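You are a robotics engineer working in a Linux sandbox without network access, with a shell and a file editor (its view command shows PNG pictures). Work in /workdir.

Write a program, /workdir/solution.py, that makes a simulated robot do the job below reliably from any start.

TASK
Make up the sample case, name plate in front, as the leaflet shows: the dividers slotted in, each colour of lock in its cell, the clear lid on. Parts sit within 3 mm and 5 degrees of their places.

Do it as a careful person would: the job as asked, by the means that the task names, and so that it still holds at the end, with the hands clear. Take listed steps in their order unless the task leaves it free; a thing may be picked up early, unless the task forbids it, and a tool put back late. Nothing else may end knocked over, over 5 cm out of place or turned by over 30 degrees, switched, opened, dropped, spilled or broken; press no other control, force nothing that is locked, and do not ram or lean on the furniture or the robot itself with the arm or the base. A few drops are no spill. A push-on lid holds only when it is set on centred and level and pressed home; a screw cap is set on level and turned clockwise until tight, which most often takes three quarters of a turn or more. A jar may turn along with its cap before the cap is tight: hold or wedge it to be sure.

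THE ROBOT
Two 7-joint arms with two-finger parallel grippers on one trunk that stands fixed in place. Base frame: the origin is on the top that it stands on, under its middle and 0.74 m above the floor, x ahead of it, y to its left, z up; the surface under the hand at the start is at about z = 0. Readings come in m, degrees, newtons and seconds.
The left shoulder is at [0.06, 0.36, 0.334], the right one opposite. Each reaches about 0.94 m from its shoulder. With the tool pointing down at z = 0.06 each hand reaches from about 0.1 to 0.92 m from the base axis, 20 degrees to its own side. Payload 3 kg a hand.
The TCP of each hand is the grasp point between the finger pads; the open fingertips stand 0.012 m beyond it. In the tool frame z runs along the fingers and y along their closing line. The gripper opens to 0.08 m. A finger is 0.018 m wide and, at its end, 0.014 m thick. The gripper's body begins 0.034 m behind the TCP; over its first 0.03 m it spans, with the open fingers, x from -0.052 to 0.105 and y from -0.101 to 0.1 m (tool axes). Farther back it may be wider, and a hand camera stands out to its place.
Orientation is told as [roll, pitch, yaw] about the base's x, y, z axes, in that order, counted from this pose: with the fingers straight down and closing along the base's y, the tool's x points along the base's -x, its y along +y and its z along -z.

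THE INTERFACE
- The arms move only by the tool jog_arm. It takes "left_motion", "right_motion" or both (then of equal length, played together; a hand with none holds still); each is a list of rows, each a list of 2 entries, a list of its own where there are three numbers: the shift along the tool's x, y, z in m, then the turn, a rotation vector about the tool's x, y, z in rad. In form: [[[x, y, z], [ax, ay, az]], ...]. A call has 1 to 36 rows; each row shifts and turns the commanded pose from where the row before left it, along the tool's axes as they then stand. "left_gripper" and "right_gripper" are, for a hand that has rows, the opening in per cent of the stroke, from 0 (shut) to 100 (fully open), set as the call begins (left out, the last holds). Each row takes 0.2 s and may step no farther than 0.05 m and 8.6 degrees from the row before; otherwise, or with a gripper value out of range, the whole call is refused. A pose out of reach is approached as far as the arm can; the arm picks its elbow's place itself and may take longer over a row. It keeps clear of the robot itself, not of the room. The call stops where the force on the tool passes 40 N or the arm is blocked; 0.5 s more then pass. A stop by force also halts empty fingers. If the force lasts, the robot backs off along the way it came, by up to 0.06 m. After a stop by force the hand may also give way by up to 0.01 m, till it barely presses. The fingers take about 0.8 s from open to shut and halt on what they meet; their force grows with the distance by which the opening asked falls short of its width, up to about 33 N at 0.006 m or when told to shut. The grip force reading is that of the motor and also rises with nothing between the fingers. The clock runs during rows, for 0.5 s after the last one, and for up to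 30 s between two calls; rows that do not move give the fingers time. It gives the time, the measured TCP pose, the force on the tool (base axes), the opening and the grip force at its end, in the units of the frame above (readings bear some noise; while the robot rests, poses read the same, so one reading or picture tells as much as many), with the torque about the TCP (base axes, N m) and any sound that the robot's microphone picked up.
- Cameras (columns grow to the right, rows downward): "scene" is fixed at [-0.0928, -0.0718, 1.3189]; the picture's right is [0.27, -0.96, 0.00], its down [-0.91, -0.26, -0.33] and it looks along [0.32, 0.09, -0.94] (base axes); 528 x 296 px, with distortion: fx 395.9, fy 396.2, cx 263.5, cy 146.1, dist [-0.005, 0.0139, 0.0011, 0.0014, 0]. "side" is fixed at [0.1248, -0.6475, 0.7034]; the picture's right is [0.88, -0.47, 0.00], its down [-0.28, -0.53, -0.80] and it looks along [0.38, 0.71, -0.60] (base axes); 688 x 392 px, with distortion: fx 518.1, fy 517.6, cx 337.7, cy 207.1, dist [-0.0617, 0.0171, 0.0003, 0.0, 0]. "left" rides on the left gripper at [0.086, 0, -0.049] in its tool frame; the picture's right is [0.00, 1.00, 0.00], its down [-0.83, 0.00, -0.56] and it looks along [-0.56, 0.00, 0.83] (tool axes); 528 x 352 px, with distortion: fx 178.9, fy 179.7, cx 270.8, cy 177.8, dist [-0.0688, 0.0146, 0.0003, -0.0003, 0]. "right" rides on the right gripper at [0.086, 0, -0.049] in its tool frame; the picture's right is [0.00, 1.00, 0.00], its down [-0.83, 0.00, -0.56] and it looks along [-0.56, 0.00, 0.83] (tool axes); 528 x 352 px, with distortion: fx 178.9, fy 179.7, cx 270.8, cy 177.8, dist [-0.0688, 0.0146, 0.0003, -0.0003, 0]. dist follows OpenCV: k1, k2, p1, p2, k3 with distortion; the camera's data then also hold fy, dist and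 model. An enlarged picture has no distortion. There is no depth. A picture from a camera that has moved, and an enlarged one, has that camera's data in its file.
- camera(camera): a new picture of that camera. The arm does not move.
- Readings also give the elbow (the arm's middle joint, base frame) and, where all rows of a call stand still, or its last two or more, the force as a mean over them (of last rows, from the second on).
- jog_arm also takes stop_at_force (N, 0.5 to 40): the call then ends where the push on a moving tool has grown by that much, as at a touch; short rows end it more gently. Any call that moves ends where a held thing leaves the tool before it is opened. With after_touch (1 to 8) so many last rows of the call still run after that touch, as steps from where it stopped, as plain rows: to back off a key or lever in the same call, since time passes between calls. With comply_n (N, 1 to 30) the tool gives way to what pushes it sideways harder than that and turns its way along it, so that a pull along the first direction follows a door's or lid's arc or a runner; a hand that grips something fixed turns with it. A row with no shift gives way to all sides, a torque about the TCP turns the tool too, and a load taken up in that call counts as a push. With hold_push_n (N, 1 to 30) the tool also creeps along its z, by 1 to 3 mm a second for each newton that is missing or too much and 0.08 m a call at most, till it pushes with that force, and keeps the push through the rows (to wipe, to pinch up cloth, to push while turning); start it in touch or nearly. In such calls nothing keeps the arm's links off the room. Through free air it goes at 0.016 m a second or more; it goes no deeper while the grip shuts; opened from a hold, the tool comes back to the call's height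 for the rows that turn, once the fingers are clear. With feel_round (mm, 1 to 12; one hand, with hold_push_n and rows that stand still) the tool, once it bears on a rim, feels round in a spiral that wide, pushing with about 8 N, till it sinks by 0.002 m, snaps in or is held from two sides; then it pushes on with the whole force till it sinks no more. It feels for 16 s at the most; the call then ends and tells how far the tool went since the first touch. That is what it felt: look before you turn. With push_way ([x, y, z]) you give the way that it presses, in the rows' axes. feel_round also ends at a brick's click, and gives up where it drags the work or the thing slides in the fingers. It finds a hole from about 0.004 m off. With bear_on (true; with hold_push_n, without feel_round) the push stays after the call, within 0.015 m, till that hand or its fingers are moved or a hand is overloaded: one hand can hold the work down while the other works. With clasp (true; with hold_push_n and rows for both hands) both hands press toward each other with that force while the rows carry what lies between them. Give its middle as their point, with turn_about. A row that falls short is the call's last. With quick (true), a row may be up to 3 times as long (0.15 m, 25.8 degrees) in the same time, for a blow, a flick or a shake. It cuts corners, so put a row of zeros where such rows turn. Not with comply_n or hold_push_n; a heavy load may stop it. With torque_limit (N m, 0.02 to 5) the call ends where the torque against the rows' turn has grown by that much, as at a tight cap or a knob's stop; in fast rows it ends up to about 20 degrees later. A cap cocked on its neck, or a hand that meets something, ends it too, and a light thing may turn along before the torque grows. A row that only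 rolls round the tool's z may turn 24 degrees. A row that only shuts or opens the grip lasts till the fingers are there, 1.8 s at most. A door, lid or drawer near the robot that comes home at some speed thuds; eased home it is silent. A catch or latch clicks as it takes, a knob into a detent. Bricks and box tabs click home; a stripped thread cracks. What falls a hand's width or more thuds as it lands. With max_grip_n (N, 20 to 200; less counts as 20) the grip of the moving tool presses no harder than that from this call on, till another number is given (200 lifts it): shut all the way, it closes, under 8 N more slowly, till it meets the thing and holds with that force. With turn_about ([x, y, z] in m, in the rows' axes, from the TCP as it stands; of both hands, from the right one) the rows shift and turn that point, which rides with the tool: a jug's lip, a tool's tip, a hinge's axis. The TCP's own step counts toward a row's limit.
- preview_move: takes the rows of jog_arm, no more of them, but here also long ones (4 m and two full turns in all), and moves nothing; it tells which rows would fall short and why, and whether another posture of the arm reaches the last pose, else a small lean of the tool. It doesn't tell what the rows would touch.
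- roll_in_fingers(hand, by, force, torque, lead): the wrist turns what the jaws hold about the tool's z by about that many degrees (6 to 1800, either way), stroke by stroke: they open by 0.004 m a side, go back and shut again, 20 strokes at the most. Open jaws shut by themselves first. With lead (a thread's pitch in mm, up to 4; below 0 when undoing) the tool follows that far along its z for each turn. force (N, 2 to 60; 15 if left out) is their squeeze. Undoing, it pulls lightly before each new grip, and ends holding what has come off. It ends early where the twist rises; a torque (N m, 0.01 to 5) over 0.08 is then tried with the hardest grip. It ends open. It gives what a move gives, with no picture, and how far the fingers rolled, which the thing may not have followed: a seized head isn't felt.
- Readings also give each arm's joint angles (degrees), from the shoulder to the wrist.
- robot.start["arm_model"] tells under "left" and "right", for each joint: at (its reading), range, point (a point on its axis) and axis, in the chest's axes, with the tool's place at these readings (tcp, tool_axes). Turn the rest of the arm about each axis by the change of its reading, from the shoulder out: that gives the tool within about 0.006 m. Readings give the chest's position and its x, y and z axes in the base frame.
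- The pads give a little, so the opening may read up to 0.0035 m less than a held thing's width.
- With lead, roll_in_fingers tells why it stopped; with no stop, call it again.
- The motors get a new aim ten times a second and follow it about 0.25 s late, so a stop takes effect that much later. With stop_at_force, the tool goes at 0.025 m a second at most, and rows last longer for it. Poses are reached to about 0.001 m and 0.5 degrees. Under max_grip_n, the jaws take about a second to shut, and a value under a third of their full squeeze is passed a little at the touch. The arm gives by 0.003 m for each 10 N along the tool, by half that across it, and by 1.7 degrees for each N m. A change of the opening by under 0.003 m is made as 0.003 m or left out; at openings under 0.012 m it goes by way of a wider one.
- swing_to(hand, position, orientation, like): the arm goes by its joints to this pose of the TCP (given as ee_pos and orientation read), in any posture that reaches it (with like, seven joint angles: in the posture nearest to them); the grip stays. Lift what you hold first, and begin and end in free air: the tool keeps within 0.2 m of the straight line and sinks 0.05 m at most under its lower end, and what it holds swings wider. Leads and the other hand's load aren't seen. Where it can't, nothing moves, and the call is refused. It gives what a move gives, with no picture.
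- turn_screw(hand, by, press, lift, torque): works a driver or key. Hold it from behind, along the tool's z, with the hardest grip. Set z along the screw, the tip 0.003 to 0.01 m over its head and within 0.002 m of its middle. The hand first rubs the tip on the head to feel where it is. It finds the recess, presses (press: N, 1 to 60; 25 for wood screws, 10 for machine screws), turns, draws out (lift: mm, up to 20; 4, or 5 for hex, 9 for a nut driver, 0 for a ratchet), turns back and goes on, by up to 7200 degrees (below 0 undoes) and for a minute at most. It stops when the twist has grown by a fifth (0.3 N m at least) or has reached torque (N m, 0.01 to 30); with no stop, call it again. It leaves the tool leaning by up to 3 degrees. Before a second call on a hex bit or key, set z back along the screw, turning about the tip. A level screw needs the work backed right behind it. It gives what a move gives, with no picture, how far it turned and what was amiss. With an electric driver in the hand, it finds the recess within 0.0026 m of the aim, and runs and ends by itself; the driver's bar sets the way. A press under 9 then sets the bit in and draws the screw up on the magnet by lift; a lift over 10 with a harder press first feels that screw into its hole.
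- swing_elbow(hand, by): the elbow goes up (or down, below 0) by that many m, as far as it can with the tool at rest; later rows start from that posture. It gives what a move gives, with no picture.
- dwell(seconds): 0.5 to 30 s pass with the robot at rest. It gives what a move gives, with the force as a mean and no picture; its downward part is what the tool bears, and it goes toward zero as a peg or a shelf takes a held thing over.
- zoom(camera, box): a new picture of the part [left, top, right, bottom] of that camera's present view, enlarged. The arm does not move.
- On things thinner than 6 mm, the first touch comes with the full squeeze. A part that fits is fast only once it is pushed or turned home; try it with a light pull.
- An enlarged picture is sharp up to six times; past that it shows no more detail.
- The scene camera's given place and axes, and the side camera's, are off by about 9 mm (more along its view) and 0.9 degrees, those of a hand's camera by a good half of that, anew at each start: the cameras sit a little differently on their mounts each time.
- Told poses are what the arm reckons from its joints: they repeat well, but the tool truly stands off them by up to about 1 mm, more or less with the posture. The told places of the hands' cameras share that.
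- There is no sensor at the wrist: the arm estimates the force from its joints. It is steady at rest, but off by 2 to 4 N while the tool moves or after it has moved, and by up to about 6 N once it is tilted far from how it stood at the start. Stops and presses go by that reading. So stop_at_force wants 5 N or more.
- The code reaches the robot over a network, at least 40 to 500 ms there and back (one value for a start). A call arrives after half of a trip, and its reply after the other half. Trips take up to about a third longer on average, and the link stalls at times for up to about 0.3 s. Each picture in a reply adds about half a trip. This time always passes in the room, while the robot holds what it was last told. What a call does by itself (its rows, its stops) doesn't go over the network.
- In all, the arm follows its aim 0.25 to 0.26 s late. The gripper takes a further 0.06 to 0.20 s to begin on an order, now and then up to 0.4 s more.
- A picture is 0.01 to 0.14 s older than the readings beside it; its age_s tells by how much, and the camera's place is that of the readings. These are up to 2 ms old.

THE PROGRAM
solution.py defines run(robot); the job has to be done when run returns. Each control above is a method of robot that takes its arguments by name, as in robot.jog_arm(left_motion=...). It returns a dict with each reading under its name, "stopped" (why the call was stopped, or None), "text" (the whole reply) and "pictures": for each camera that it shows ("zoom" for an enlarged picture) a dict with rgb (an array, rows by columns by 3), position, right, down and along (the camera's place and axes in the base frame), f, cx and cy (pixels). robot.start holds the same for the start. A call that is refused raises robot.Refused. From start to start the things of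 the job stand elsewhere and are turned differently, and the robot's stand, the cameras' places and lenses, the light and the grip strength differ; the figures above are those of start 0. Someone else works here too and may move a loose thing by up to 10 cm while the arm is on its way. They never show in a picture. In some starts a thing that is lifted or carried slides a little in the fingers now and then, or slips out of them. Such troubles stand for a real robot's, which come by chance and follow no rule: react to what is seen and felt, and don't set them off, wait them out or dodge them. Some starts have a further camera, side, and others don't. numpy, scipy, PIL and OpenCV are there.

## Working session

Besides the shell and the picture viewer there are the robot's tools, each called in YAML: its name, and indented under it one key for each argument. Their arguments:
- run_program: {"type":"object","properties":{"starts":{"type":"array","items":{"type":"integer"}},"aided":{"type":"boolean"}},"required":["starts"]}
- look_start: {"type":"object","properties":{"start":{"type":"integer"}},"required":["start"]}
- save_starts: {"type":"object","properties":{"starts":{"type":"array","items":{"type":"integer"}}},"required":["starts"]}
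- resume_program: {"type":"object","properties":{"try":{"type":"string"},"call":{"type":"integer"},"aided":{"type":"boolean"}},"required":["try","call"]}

Start 0 reads:
clock: 0.0
left_ee_pos: [0.6362, 0.1661, 0.3411]
left_orientation: [0.0, 0.0, -0.1]
left_contact_force: [0.0, 0.0, 0.0]
left_moment: [0.0, 0.0, 0.0]
left_opening: 0.08
left_finger_force: 0.0
left_joint angles: [13.6, 10.0, 5.4, 104.3, -1.0, 65.7, 19.2]
left_elbow: [0.1901, 0.321, 0.631]
right_ee_pos: [0.5967, -0.3014, 0.3207]
right_orientation: [0.0, 0.0, 0.0]
right_contact_force: [0.0, 0.0, 0.0]
right_moment: [0.0, 0.0, 0.0]
right_opening: 0.08
right_finger_force: 0.1
right_joint angles: [4.9, -0.6, 1.4, 121.0, 0.0, 59.6, 6.2]
right_elbow: [0.139, -0.3511, 0.6509]
chest position: [-0.0001, -0.0001, 0.334]
chest axes: [[1.0, 0.0, 0.0], [0.0, 1.0, 0.0], [0.0, 0.0, 1.0]]
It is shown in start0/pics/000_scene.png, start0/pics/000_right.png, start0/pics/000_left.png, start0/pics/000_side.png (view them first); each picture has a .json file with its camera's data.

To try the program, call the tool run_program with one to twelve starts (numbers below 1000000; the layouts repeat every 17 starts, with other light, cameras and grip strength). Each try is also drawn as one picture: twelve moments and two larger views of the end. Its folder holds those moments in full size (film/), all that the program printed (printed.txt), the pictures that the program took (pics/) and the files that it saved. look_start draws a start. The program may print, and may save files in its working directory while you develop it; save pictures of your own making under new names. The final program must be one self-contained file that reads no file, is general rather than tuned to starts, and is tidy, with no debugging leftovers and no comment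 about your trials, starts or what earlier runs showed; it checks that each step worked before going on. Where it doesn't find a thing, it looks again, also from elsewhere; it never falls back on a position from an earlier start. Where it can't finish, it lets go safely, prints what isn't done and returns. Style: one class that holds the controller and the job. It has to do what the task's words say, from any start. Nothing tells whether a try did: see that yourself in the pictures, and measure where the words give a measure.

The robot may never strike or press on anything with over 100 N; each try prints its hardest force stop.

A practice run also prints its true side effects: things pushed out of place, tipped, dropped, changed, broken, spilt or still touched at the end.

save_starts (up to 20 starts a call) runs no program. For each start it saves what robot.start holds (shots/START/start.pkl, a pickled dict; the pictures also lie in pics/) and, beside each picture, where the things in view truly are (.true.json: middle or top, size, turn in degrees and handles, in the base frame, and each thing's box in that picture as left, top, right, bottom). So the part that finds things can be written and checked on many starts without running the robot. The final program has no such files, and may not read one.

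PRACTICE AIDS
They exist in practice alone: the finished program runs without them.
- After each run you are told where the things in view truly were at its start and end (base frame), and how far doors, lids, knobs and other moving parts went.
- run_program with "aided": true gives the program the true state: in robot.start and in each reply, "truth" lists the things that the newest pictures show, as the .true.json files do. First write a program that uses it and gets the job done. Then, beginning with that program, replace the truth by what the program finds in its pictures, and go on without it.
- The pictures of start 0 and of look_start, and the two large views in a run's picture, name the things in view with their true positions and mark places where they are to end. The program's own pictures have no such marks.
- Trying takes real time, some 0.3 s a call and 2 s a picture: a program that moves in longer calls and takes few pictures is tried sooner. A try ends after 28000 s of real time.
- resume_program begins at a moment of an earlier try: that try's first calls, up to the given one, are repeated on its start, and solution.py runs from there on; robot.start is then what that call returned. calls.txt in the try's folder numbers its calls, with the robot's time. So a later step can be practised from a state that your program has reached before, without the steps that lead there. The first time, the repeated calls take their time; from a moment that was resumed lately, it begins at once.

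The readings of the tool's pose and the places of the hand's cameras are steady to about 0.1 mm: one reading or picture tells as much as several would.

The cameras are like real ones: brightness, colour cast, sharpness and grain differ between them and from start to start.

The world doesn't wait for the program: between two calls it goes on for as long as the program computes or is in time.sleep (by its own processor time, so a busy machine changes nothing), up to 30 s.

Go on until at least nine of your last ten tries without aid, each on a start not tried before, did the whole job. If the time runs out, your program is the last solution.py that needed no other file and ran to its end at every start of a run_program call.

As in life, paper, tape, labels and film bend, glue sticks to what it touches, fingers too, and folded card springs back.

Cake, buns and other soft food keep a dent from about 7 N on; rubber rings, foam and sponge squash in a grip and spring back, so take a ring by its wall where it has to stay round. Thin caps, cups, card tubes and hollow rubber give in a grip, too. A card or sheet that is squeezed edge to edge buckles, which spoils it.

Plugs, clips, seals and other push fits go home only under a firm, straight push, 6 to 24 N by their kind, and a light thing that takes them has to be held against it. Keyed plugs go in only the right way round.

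```bash
cd /workdir; ls -laR . | head -50; cat start0/pics/*.json; nproc; free -g
```

```text
.:
total 16
drwxr-xr-x  4 agent agent 4096 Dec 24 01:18 .
drwxr-xr-x 22 root  root  4096 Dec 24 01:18 ..
drwxr-xr-x  2 agent agent 4096 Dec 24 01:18 pics
drwxr-xr-x  3 agent agent 4096 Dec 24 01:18 start0

./pics:
total 8
drwxr-xr-x 2 agent agent 4096 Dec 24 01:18 .
drwxr-xr-x 4 agent agent 4096 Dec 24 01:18 ..

./start0:
total 12
drwxr-xr-x 3 agent agent 4096 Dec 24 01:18 .
drwxr-xr-x 4 agent agent 4096 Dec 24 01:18 ..
drwxr-xr-x 2 agent agent 4096 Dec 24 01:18 pics

./start0/pics:
total 1112
drwxr-xr-x 2 agent agent   4096 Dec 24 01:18 .
drwxr-xr-x 3 agent agent   4096 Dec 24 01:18 ..
-rw-r--r-- 1 agent agent    269 Jan  1  1970 000_left.json
-rw-r--r-- 1 agent agent 243416 Jan  1  1970 000_left.png
-rw-r--r-- 1 agent agent    275 Jan  1  1970 000_right.json
-rw-r--r-- 1 agent agent 247632 Jan  1  1970 000_right.png
-rw-r--r-- 1 agent agent    274 Jan  1  1970 000_scene.json
-rw-r--r-- 1 agent agent 229450 Jan  1  1970 000_scene.png
-rw-r--r-- 1 agent agent    274 Jan  1  1970 000_side.json
-rw-r--r-- 1 agent agent 383671 Jan  1  1970 000_side.png
{"position": [0.55, 0.1651, 0.3901], "right": [0.001, 1.0, 0.0], "down": [0.8266, -0.0009, 0.5628], "along": [0.5628, -0.0006, -0.8266], "f": 178.9, "cx": 270.8, "cy": 177.8, "fy": 179.7, "dist": [-0.0688, 0.0146, 0.0003, -0.0003, 0], "model": "radial", "age_s": 0.031}{"position": [0.5105, -0.3001, 0.3702], "right": [-0.0008, 1.0, 0.0003], "down": [0.8265, 0.0005, 0.5629], "along": [0.5629, 0.0007, -0.8265], "f": 178.9, "cx": 270.8, "cy": 177.8, "fy": 179.7, "dist": [-0.0688, 0.0146, 0.0003, -0.0003, 0], "model": "radial", "age_s": 0.025}{"position": [-0.0928, -0.0718, 1.3189], "right": [0.2707, -0.9627, 0.0], "down": [-0.908, -0.2553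, -0.3321], "along": [0.3197, 0.0899, -0.9432], "f": 395.9, "cx": 263.5, "cy": 146.1, "fy": 396.2, "dist": [-0.005, 0.0139, 0.0011, 0.0014, 0], "model": "radial", "age_s": 0.1}{"position": [0.1248, -0.6475, 0.7034], "right": [0.8823, -0.4707, 0.0], "down": [-0.2808, -0.5262, -0.8026], "along": [0.3778, 0.7082, -0.5965], "f": 518.1, "cx": 337.7, "cy": 207.1, "fy": 517.6, "dist": [-0.0617, 0.0171, 0.0003, 0.0, 0], "model": "radial", "age_s": 0.088}2
               total        used        free      shared  buff/cache   available
Mem:               3           0           3           0           0           3
Swap:              0           0           0
```

View /workdir/start0/pics/000_scene.png

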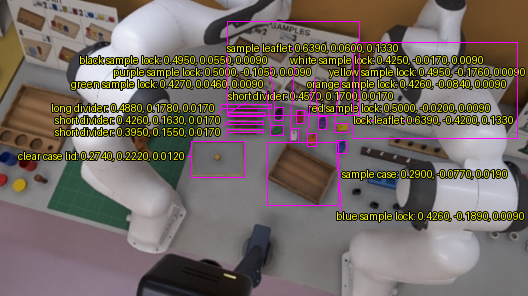

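View /workdir/start0/pics/000_right.png

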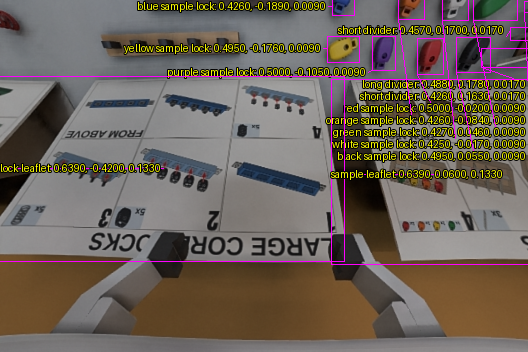

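View /workdir/start0/pics/000_left.png

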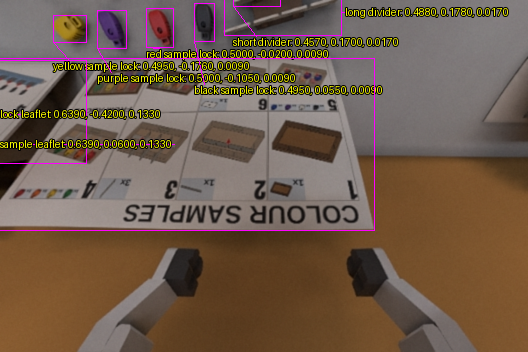

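View /workdir/start0/pics/000_side.png

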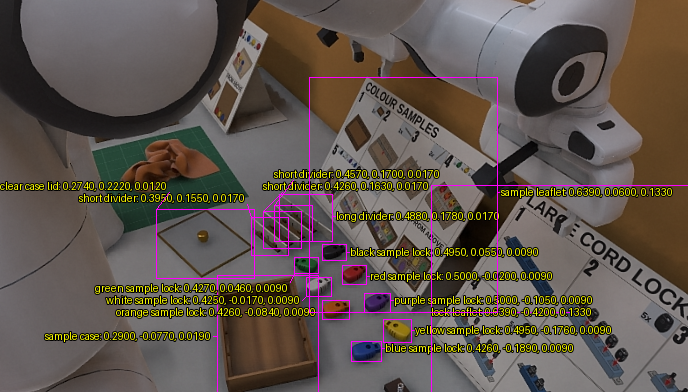

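save_starts:
  starts: [0,1,2,3,4,5,6,7,8,9,10,11,12,13,14,15,16]

```text
shots/0: start.pkl, pics/000_scene.true.json, pics/000_right.true.json, pics/000_left.true.json, pics/000_side.true.json
shots/1: start.pkl, pics/000_scene.true.json, pics/000_right.true.json, pics/000_left.true.json, pics/000_side.true.json
shots/2: start.pkl, pics/000_scene.true.json, pics/000_right.true.json, pics/000_left.true.json, pics/000_side.true.json
shots/3: start.pkl, pics/000_scene.true.json, pics/000_right.true.json, pics/000_left.true.json, pics/000_side.true.json
shots/4: start.pkl, pics/000_scene.true.json, pics/000_right.true.json, pics/000_left.true.json, pics/000_side.true.json
shots/5: start.pkl, pics/000_scene.true.json, pics/000_right.true.json, pics/000_left.true.json, pics/000_side.true.json
shots/6: start.pkl, pics/000_scene.true.json, pics/000_right.true.json, pics/000_left.true.json, pics/000_side.true.json
shots/7: start.pkl, pics/000_scene.true.json, pics/000_right.true.json, pics/000_left.true.json, pics/000_side.true.json
shots/8: start.pkl, pics/000_scene.true.json, pics/000_right.true.json, pics/000_left.true.json, pics/000_side.true.json
shots/9: start.pkl, pics/000_scene.true.json, pics/000_right.true.json, pics/000_left.true.json, pics/000_side.true.json
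shots/10: start.pkl, pics/000_scene.true.json, pics/000_right.true.json, pics/000_left.true.json, pics/000_side.true.json
shots/11: start.pkl, pics/000_scene.true.json, pics/000_right.true.json, pics/000_left.true.json, pics/000_side.true.json
shots/12: start.pkl, pics/000_scene.true.json, pics/000_right.true.json, pics/000_left.true.json, pics/000_side.true.json
shots/13: start.pkl, pics/000_scene.true.json, pics/000_right.true.json, pics/000_left.true.json, pics/000_side.true.json
shots/14: start.pkl, pics/000_scene.true.json, pics/000_right.true.json, pics/000_left.true.json, pics/000_side.true.json
shots/15: start.pkl, pics/000_scene.true.json, pics/000_right.true.json, pics/000_left.true.json, pics/000_side.true.json
shots/16: start.pkl, pics/000_scene.true.json, pics/000_right.true.json, pics/000_left.true.json, pics/000_side.true.json
```

```bash
cd /workdir; ls shots/0 shots/0/pics; cat shots/0/pics/000_scene.true.json; python3 -c "
import pickle
s=pickle.load(open('shots/0/start.pkl','rb'))
for k,v in s.items():
    if k!='pictures': print(k,':',v)
for k,v in s['pictures'].items():
    print(k,{a:(b if a!='rgb' else b.shape) for a,b in v.items()})
"; python3 -c "import cv2,scipy,numpy,sys;print(cv2.__version__,scipy.__version__,numpy.__version__,sys.version)"; pip list 2>/dev/null
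```

```text
shots/0:
pics
start.pkl

shots/0/pics:
000_left.json
000_left.png
000_left.true.json
000_right.json
000_right.png
000_right.true.json
000_scene.json
000_scene.png
000_scene.true.json
000_side.json
000_side.png
000_side.true.json
{"time_s": 0.0, "things": [{"name": "sample case", "centre": [0.29, -0.077, 0.019], "size": [0.196, 0.141, 0.038], "yaw": -104.0, "tilt": 0, "foot_top_z": [0.0, 0.038], "box": [267, 142, 338, 205]}, {"name": "long divider", "centre": [0.488, 0.178, 0.017], "size": [0.183, 0.003, 0.024], "yaw": -76.0, "tilt": 0, "foot_top_z": [0.005, 0.029], "box": [221, 104, 271, 108]}, {"name": "short divider", "centre": [0.395, 0.155, 0.017], "size": [0.127, 0.003, 0.024], "yaw": -76.0, "tilt": 0, "foot_top_z": [0.005, 0.029], "box": [227, 129, 263, 132]}, {"name": "short divider", "centre": [0.426, 0.163, 0.017], "size": [0.127, 0.003, 0.024], "yaw": -76.0, "tilt": 0, "foot_top_z": [0.005, 0.029], "box": [227, 121, 263, 124]}, {"name": "short divider", "centre": [0.457, 0.17, 0.017], "size": [0.127, 0.003, 0.024], "yaw": -76.0, "tilt": 0, "foot_top_z": [0.005, 0.029], "box": [228, 112, 264, 116]}, {"name": "red sample lock", "centre": [0.5, -0.02, 0.009], "size": [0.029, 0.047, 0.018], "yaw": -81.0, "tilt": 0, "foot_top_z": [0.0, 0.018], "box": [296, 110, 304, 123]}, {"name": "orange sample lock", "centre": [0.426, -0.084, 0.009], "size": [0.029, 0.047, 0.018], "yaw": -99.0, "tilt": 0, "foot_top_z": [0.0, 0.018], "box": [307, 133, 316, 146]}, {"name": "yellow sample lock", "centre": [0.495, -0.176, 0.009], "size": [0.029, 0.047, 0.018], "yaw": 24.0, "tilt": 0, "foot_top_z": [0.0, 0.018], "box": [334, 123, 348, 132]}, {"name": "green sample lock", "centre": [0.427, 0.046, 0.009], "size": [0.029, 0.047, 0.018], "yaw": 40.0, "tilt": 0, "foot_top_z":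 [0.0, 0.018], "box": [270, 125, 283, 135]}, {"name": "blue sample lock", "centre": [0.426, -0.189, 0.009], "size": [0.029, 0.047, 0.018], "yaw": -102.0, "tilt": 0, "foot_top_z": [0.0, 0.018], "box": [336, 140, 346, 153]}, {"name": "purple sample lock", "centre": [0.5, -0.105, 0.009], "size": [0.029, 0.047, 0.018], "yaw": -86.0, "tilt": 0, "foot_top_z": [0.0, 0.018], "box": [318, 116, 326, 129]}, {"name": "white sample lock", "centre": [0.425, -0.017, 0.009], "size": [0.029, 0.047, 0.018], "yaw": -81.0, "tilt": 0, "foot_top_z": [0.0, 0.018], "box": [290, 128, 298, 142]}, {"name": "black sample lock", "centre": [0.495, 0.055, 0.009], "size": [0.029, 0.047, 0.018], "yaw": -94.0, "tilt": 0, "foot_top_z": [0.0, 0.018], "box": [274, 107, 283, 120]}, {"name": "clear case lid", "centre": [0.274, 0.222, 0.012], "size": [0.182, 0.126, 0.023], "yaw": -75.0, "tilt": 0, "foot_top_z": [0.0, 0.023], "box": [191, 141, 244, 177]}, {"name": "lock leaflet", "centre": [0.639, -0.42, 0.133], "size": [0.42, 0.193, 0.265], "yaw": -90.0, "tilt": 0, "foot_top_z": [0.0, 0.265], "box": [353, 42, 517, 138]}, {"name": "sample leaflet", "centre": [0.639, 0.06, 0.133], "size": [0.42, 0.193, 0.265], "yaw": -90.0, "tilt": 0, "foot_top_z": [0.0, 0.265], "box": [227, 21, 359, 115]}]}stopped : None
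text : clock: 0.0
left_ee_pos: [0.6362, 0.1661, 0.3411]
left_orientation: [0.0, 0.0, -0.1]
left_contact_force: [0.0, 0.0, 0.0]
left_moment: [0.0, 0.0, 0.0]
left_opening: 0.08
left_finger_force: 0.0
left_joint angles: [13.6, 10.0, 5.4, 104.3, -1.0, 65.7, 19.2]
left_elbow: [0.1901, 0.321, 0.631]
right_ee_pos: [0.5967, -0.3014, 0.3207]
right_orientation: [0.0, 0.0, 0.0]
right_contact_force: [0.0, 0.0, 0.0]
right_moment: [0.0, 0.0, 0.0]
right_opening: 0.08
right_finger_force: 0.1
right_joint angles: [4.9, -0.6, 1.4, 121.0, 0.0, 59.6, 6.2]
right_elbow: [0.139, -0.3511, 0.6509]
chest position: [-0.0001, -0.0001, 0.334]
chest axes: [[1.0, 0.0, 0.0], [0.0, 1.0, 0.0], [0.0, 0.0, 1.0]]
clock : 0.0
left_ee_pos : [0.6362, 0.1661, 0.3411]
left_orientation : [0.0, 0.0, -0.1]
left_contact_force : [0.0, 0.0, 0.0]
left_moment : [0.0, 0.0, 0.0]
left_opening : 0.08
left_finger_force : 0.0
left_joint angles : [13.6, 10.0, 5.4, 104.3, -1.0, 65.7, 19.2]
left_elbow : [0.1901, 0.321, 0.631]
right_ee_pos : [0.5967, -0.3014, 0.3207]
right_orientation : [0.0, 0.0, 0.0]
right_contact_force : [0.0, 0.0, 0.0]
right_moment : [0.0, 0.0, 0.0]
right_opening : 0.08
right_finger_force : 0.1
right_joint angles : [4.9, -0.6, 1.4, 121.0, 0.0, 59.6, 6.2]
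right_elbow : [0.139, -0.3511, 0.6509]
chest position : [-0.0001, -0.0001, 0.334]
chest axes : [[1.0, 0.0, 0.0], [0.0, 1.0, 0.0], [0.0, 0.0, 1.0]]
arm_model : {'left': {'at': [13.55, 10.04, 5.38, 104.28, -1.01, 65.73, 19.18], 'range': [[-164.0, 164.0], [-99.0, 99.0], [-164.0, 164.0], [6.0, 174.0], [-164.0, 164.0], [-33.0, 179.0], [-209.0, 119.0]], 'point': [[0.06, 0.36, 0.0], [0.06, 0.36, 0.0], [0.1135, 0.3471, 0.3112], [0.1904, 0.3206, 0.2969], [0.5533, 0.1953, 0.2142], [0.5533, 0.1953, 0.2142], [0.6364, 0.1662, 0.1072]], 'axis': [[0.0, 0.0, -1.0], [0.2343, 0.9722, 0.0], [-0.1695, 0.0408, -0.9847], [0.3231, 0.9462, -0.0164], [-0.8605, 0.3009, 0.411], [0.3299, 0.944, -0.0003], [0.0001, 0.0003, 1.0]], 'slides': [False, False, False, False, False, False, False], 'tcp': [0.6363, 0.1662, 0.0072], 'tool_axes': [[-1.0, 0.0014, 0.0001], [0.0014, 1.0, -0.0003], [-0.0001, -0.0003, -1.0]]}, 'right': {'at': [4.87, -0.62, 1.37, 121.02, 0.02, 59.62, 6.2], 'range': [[-164.0, 164.0], [-99.0, 99.0], [-164.0, 164.0], [6.0, 174.0], [-164.0, 164.0], [-33.0, 179.0], [-209.0, 119.0]], 'point': [[0.06, -0.36, 0.0], [0.06, -0.36, 0.0], [0.0566, -0.3603, 0.316], [0.1386, -0.3513, 0.3169], [0.5093, -0.3109, 0.1938], [0.5093, -0.3109, 0.1938], [0.5968, -0.3013, 0.0868]], 'axis': [[0.0, 0.0, 1.0], [-0.0848, 0.9964, 0.0], [-0.0108, -0.0009, 0.9999], [-0.1086, 0.9941, -0.0003], [0.8575, 0.0935, -0.506], [-0.1084, 0.9941, 0.0001], [-0.0004, 0.0, -1.0]], 'slides': [False, False, False, False, False, False, False], 'tcp': [0.5967, -0.3013, -0.0132], 'tool_axes': [[-1.0, -0.0005, 0.0004], [-0.0005, 1.0, 0.0], [-0.0004, 0.0, -1.0]]}}
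scene {'position': array([-0.0928, -0.0718,  1.3189]), 'right': array([ 0.2707, -0.9627,  0.    ]), 'down': array([-0.908 , -0.2553, -0.3321]), 'along': array([ 0.3197,  0.0899, -0.9432]), 'f': 395.9, 'cx': 263.5, 'cy': 146.1, 'fy': 396.2, 'dist': array([-0.005 ,  0.0139,  0.0011,  0.0014,  0.    ]), 'model': 'radial', 'age_s': 0.1, 'rgb': (296, 528, 3)}
right {'position': array([ 0.5105, -0.3001,  0.3702]), 'right': array([-8.e-04,  1.e+00,  3.e-04]), 'down': array([8.265e-01, 5.000e-04, 5.629e-01]), 'along': array([ 5.629e-01,  7.000e-04, -8.265e-01]), 'f': 178.9, 'cx': 270.8, 'cy': 177.8, 'fy': 179.7, 'dist': array([-0.0688,  0.0146,  0.0003, -0.0003,  0.    ]), 'model': 'radial', 'age_s': 0.025, 'rgb': (352, 528, 3)}
left {'position': array([0.55  , 0.1651, 0.3901]), 'right': array([0.001, 1.   , 0.   ]), 'down': array([ 0.8266, -0.0009,  0.5628]), 'along': array([ 5.628e-01, -6.000e-04, -8.266e-01]), 'f': 178.9, 'cx': 270.8, 'cy': 177.8, 'fy': 179.7, 'dist': array([-0.0688,  0.0146,  0.0003, -0.0003,  0.    ]), 'model': 'radial', 'age_s': 0.031, 'rgb': (352, 528, 3)}
side {'position': array([ 0.1248, -0.6475,  0.7034]), 'right': array([ 0.8823, -0.4707,  0.    ]), 'down': array([-0.2808, -0.5262, -0.8026]), 'along': array([ 0.3778,  0.7082, -0.5965]), 'f': 518.1, 'cx': 337.7, 'cy': 207.1, 'fy': 517.6, 'dist': array([-0.0617,  0.0171,  0.0003,  0.    ,  0.    ]), 'model': 'radial', 'age_s': 0.088, 'rgb': (392, 688, 3)}
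4.12.0 1.16.1 2.3.5 3.13.15 (main, Aug  5 2026, 12:25:43) [GCC 15.3.0]
```

```bash
cd /workdir; mkdir -p v; python3 -c "
import pickle,cv2,numpy as np
ims=[]
for i in range(17):
    s=pickle.load(open(f'shots/{i}/start.pkl','rb'))
    im=s['pictures']['scene']['rgb'][:,:,::-1].copy()
    print(i,{k:(v['rgb'].shape,np.round(v['position'],2),v['f']) for k,v in s['pictures'].items()}, s['left_ee_pos'],s['right_ee_pos'])
    im=cv2.resize(im,(528,296))
    cv2.putText(im,str(i),(5,20),0,0.7,(0,255,255),2)
    ims.append(im)
ims.append(ims[0]*0)
cv2.imwrite('v/all1.png',np.vstack([np.hstack(ims[i*3:i*3+3]) for i in range(3)]))
cv2.imwrite('v/all2.png',np.vstack([np.hstack(ims[i*3:i*3+3]) for i in range(3,6)]))
"
```

```text
0 {'scene': ((296, 528, 3), array([-0.09, -0.07,  1.32]), 395.9), 'right': ((352, 528, 3), array([ 0.51, -0.3 ,  0.37]), 178.9), 'left': ((352, 528, 3), array([0.55, 0.17, 0.39]), 178.9), 'side': ((392, 688, 3), array([ 0.12, -0.65,  0.7 ]), 518.1)} [0.6362, 0.1661, 0.3411] [0.5967, -0.3014, 0.3207]
1 {'scene': ((296, 528, 3), array([ 0.09, -0.06,  0.98]), 322.5), 'right': ((352, 528, 3), array([ 0.44, -0.24,  0.37]), 178.9), 'left': ((352, 528, 3), array([0.56, 0.24, 0.35]), 178.9), 'side': ((392, 688, 3), array([0.16, 0.72, 0.62]), 515.9)} [0.6475, 0.241, 0.2967] [0.5251, -0.2448, 0.3232]
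2 {'scene': ((296, 528, 3), array([-0.16, -0.04,  1.28]), 395.9), 'right': ((352, 528, 3), array([ 0.5 , -0.23,  0.33]), 178.9), 'left': ((352, 528, 3), array([0.5 , 0.2 , 0.37]), 178.9), 'side': ((392, 688, 3), array([0.05, 0.61, 0.73]), 518.1)} [0.5892, 0.1974, 0.3204] [0.5886, -0.2347, 0.2824]
3 {'scene': ((296, 528, 3), array([ 0.11, -0.02,  0.97]), 321.7), 'right': ((352, 528, 3), array([ 0.43, -0.26,  0.3 ]), 178.9), 'left': ((352, 528, 3), array([0.59, 0.2 , 0.34]), 178.9), 'side': ((392, 688, 3), array([0.19, 0.71, 0.62]), 459.3)} [0.6704, 0.1975, 0.294] [0.5124, -0.2558, 0.2477]
4 {'scene': ((296, 528, 3), array([0.09, 0.17, 0.98]), 310.4), 'right': ((352, 528, 3), array([ 0.43, -0.19,  0.36]), 178.9), 'left': ((352, 528, 3), array([0.49, 0.27, 0.38]), 178.9), 'side': ((392, 688, 3), array([0.26, 0.79, 0.6 ]), 449.6)} [0.5824, 0.2693, 0.3328] [0.5153, -0.1925, 0.3112]
5 {'scene': ((296, 528, 3), array([-0.08, -0.06,  1.28]), 395.9), 'right': ((352, 528, 3), array([ 0.37, -0.33,  0.34]), 178.9), 'left': ((352, 528, 3), array([0.56, 0.16, 0.35]), 178.9), 'side': ((392, 688, 3), array([ 0.1 , -0.64,  0.68]), 518.1)} [0.6504, 0.1591, 0.3011] [0.4552, -0.3326, 0.2922]
6 {'scene': ((296, 528, 3), array([0.09, 0.13, 1.02]), 298.3), 'right': ((352, 528, 3), array([ 0.55, -0.27,  0.36]), 178.9), 'left': ((352, 528, 3), array([0.51, 0.22, 0.3 ]), 178.9), 'side': ((392, 688, 3), array([ 0.1 , -0.66,  0.7 ]), 518.1)} [0.6011, 0.2247, 0.251] [0.6306, -0.2704, 0.3061]
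7 {'scene': ((296, 528, 3), array([-0.  , -0.01,  0.98]), 311.4), 'right': ((352, 528, 3), array([ 0.47, -0.22,  0.36]), 178.9), 'left': ((352, 528, 3), array([0.47, 0.32, 0.37]), 178.9), 'side': ((392, 688, 3), array([0.08, 0.63, 0.8 ]), 518.1)} [0.5505, 0.3208, 0.3219] [0.552, -0.2188, 0.3057]
8 {'scene': ((296, 528, 3), array([0.13, 0.15, 1.01]), 362.9), 'right': ((352, 528, 3), array([ 0.47, -0.18,  0.32]), 178.9), 'left': ((352, 528, 3), array([0.46, 0.39, 0.34]), 178.9), 'side': ((392, 688, 3), array([0.13, 0.92, 1.04]), 518.1)} [0.5492, 0.39, 0.2956] [0.556, -0.1802, 0.2733]
9 {'scene': ((296, 528, 3), array([ 0.07, -0.15,  0.93]), 302.2), 'right': ((352, 528, 3), array([ 0.46, -0.11,  0.32]), 178.9), 'left': ((352, 528, 3), array([0.41, 0.27, 0.32]), 178.9), 'side': ((392, 688, 3), array([0.1 , 0.76, 0.64]), 516.3)} [0.4951, 0.2713, 0.2694] [0.5484, -0.1125, 0.2709]
10 {'scene': ((296, 528, 3), array([ 0.07, -0.28,  0.98]), 328.8), 'right': ((352, 528, 3), array([ 0.42, -0.3 ,  0.33]), 178.9), 'left': ((352, 528, 3), array([0.52, 0.28, 0.33]), 178.9), 'side': ((392, 688, 3), array([0.09, 0.63, 0.74]), 518.1)} [0.6019, 0.2836, 0.2843] [0.5116, -0.3064, 0.2839]
11 {'scene': ((296, 528, 3), array([0.14, 0.08, 1.01]), 362.6), 'right': ((352, 528, 3), array([ 0.55, -0.14,  0.36]), 178.9), 'left': ((352, 528, 3), array([0.45, 0.26, 0.37]), 178.9), 'side': ((392, 688, 3), array([0.04, 0.65, 0.76]), 461.6)} [0.5365, 0.2623, 0.3228] [0.6355, -0.1424, 0.3059]
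12 {'scene': ((296, 528, 3), array([0.15, 0.05, 0.99]), 386.6), 'right': ((352, 528, 3), array([ 0.39, -0.29,  0.32]), 178.9), 'left': ((352, 528, 3), array([0.42, 0.17, 0.32]), 178.9), 'side': ((392, 688, 3), array([0.14, 0.81, 0.31]), 497.5)} [0.5104, 0.17, 0.2728] [0.4758, -0.2951, 0.2739]
13 {'scene': ((296, 528, 3), array([0.42, 0.03, 1.06]), 395.9), 'right': ((352, 528, 3), array([ 0.57, -0.19,  0.38]), 178.9), 'left': ((352, 528, 3), array([0.44, 0.42, 0.35]), 178.9), 'side': ((392, 688, 3), array([0.02, 0.72, 0.78]), 423.3)} [0.5291, 0.4142, 0.3] [0.6572, -0.1886, 0.3279]
14 {'scene': ((296, 528, 3), array([0.04, 0.  , 1.  ]), 310.5), 'right': ((352, 528, 3), array([ 0.54, -0.12,  0.36]), 178.9), 'left': ((352, 528, 3), array([0.47, 0.38, 0.32]), 178.9), 'side': ((392, 688, 3), array([-0.02,  0.68,  0.8 ]), 490.3)} [0.5512, 0.3844, 0.27] [0.6285, -0.1237, 0.3116]
15 {'scene': ((296, 528, 3), array([0.14, 0.14, 1.  ]), 370.5), 'right': ((352, 528, 3), array([ 0.53, -0.11,  0.33]), 178.9), 'left': ((352, 528, 3), array([0.47, 0.31, 0.3 ]), 178.9), 'side': ((392, 688, 3), array([0.16, 0.8 , 0.68]), 443.0)} [0.5549, 0.3087, 0.255] [0.6136, -0.1114, 0.2841]
16 {'scene': ((296, 528, 3), array([0.12, 0.03, 1.02]), 356.1), 'right': ((352, 528, 3), array([ 0.56, -0.23,  0.35]), 178.9), 'left': ((352, 528, 3), array([0.46, 0.24, 0.37]), 178.9), 'side': ((392, 688, 3), array([ 0.11, -0.66,  0.64]), 518.1)} [0.5454, 0.2358, 0.3169] [0.6436, -0.2292, 0.2991]
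```

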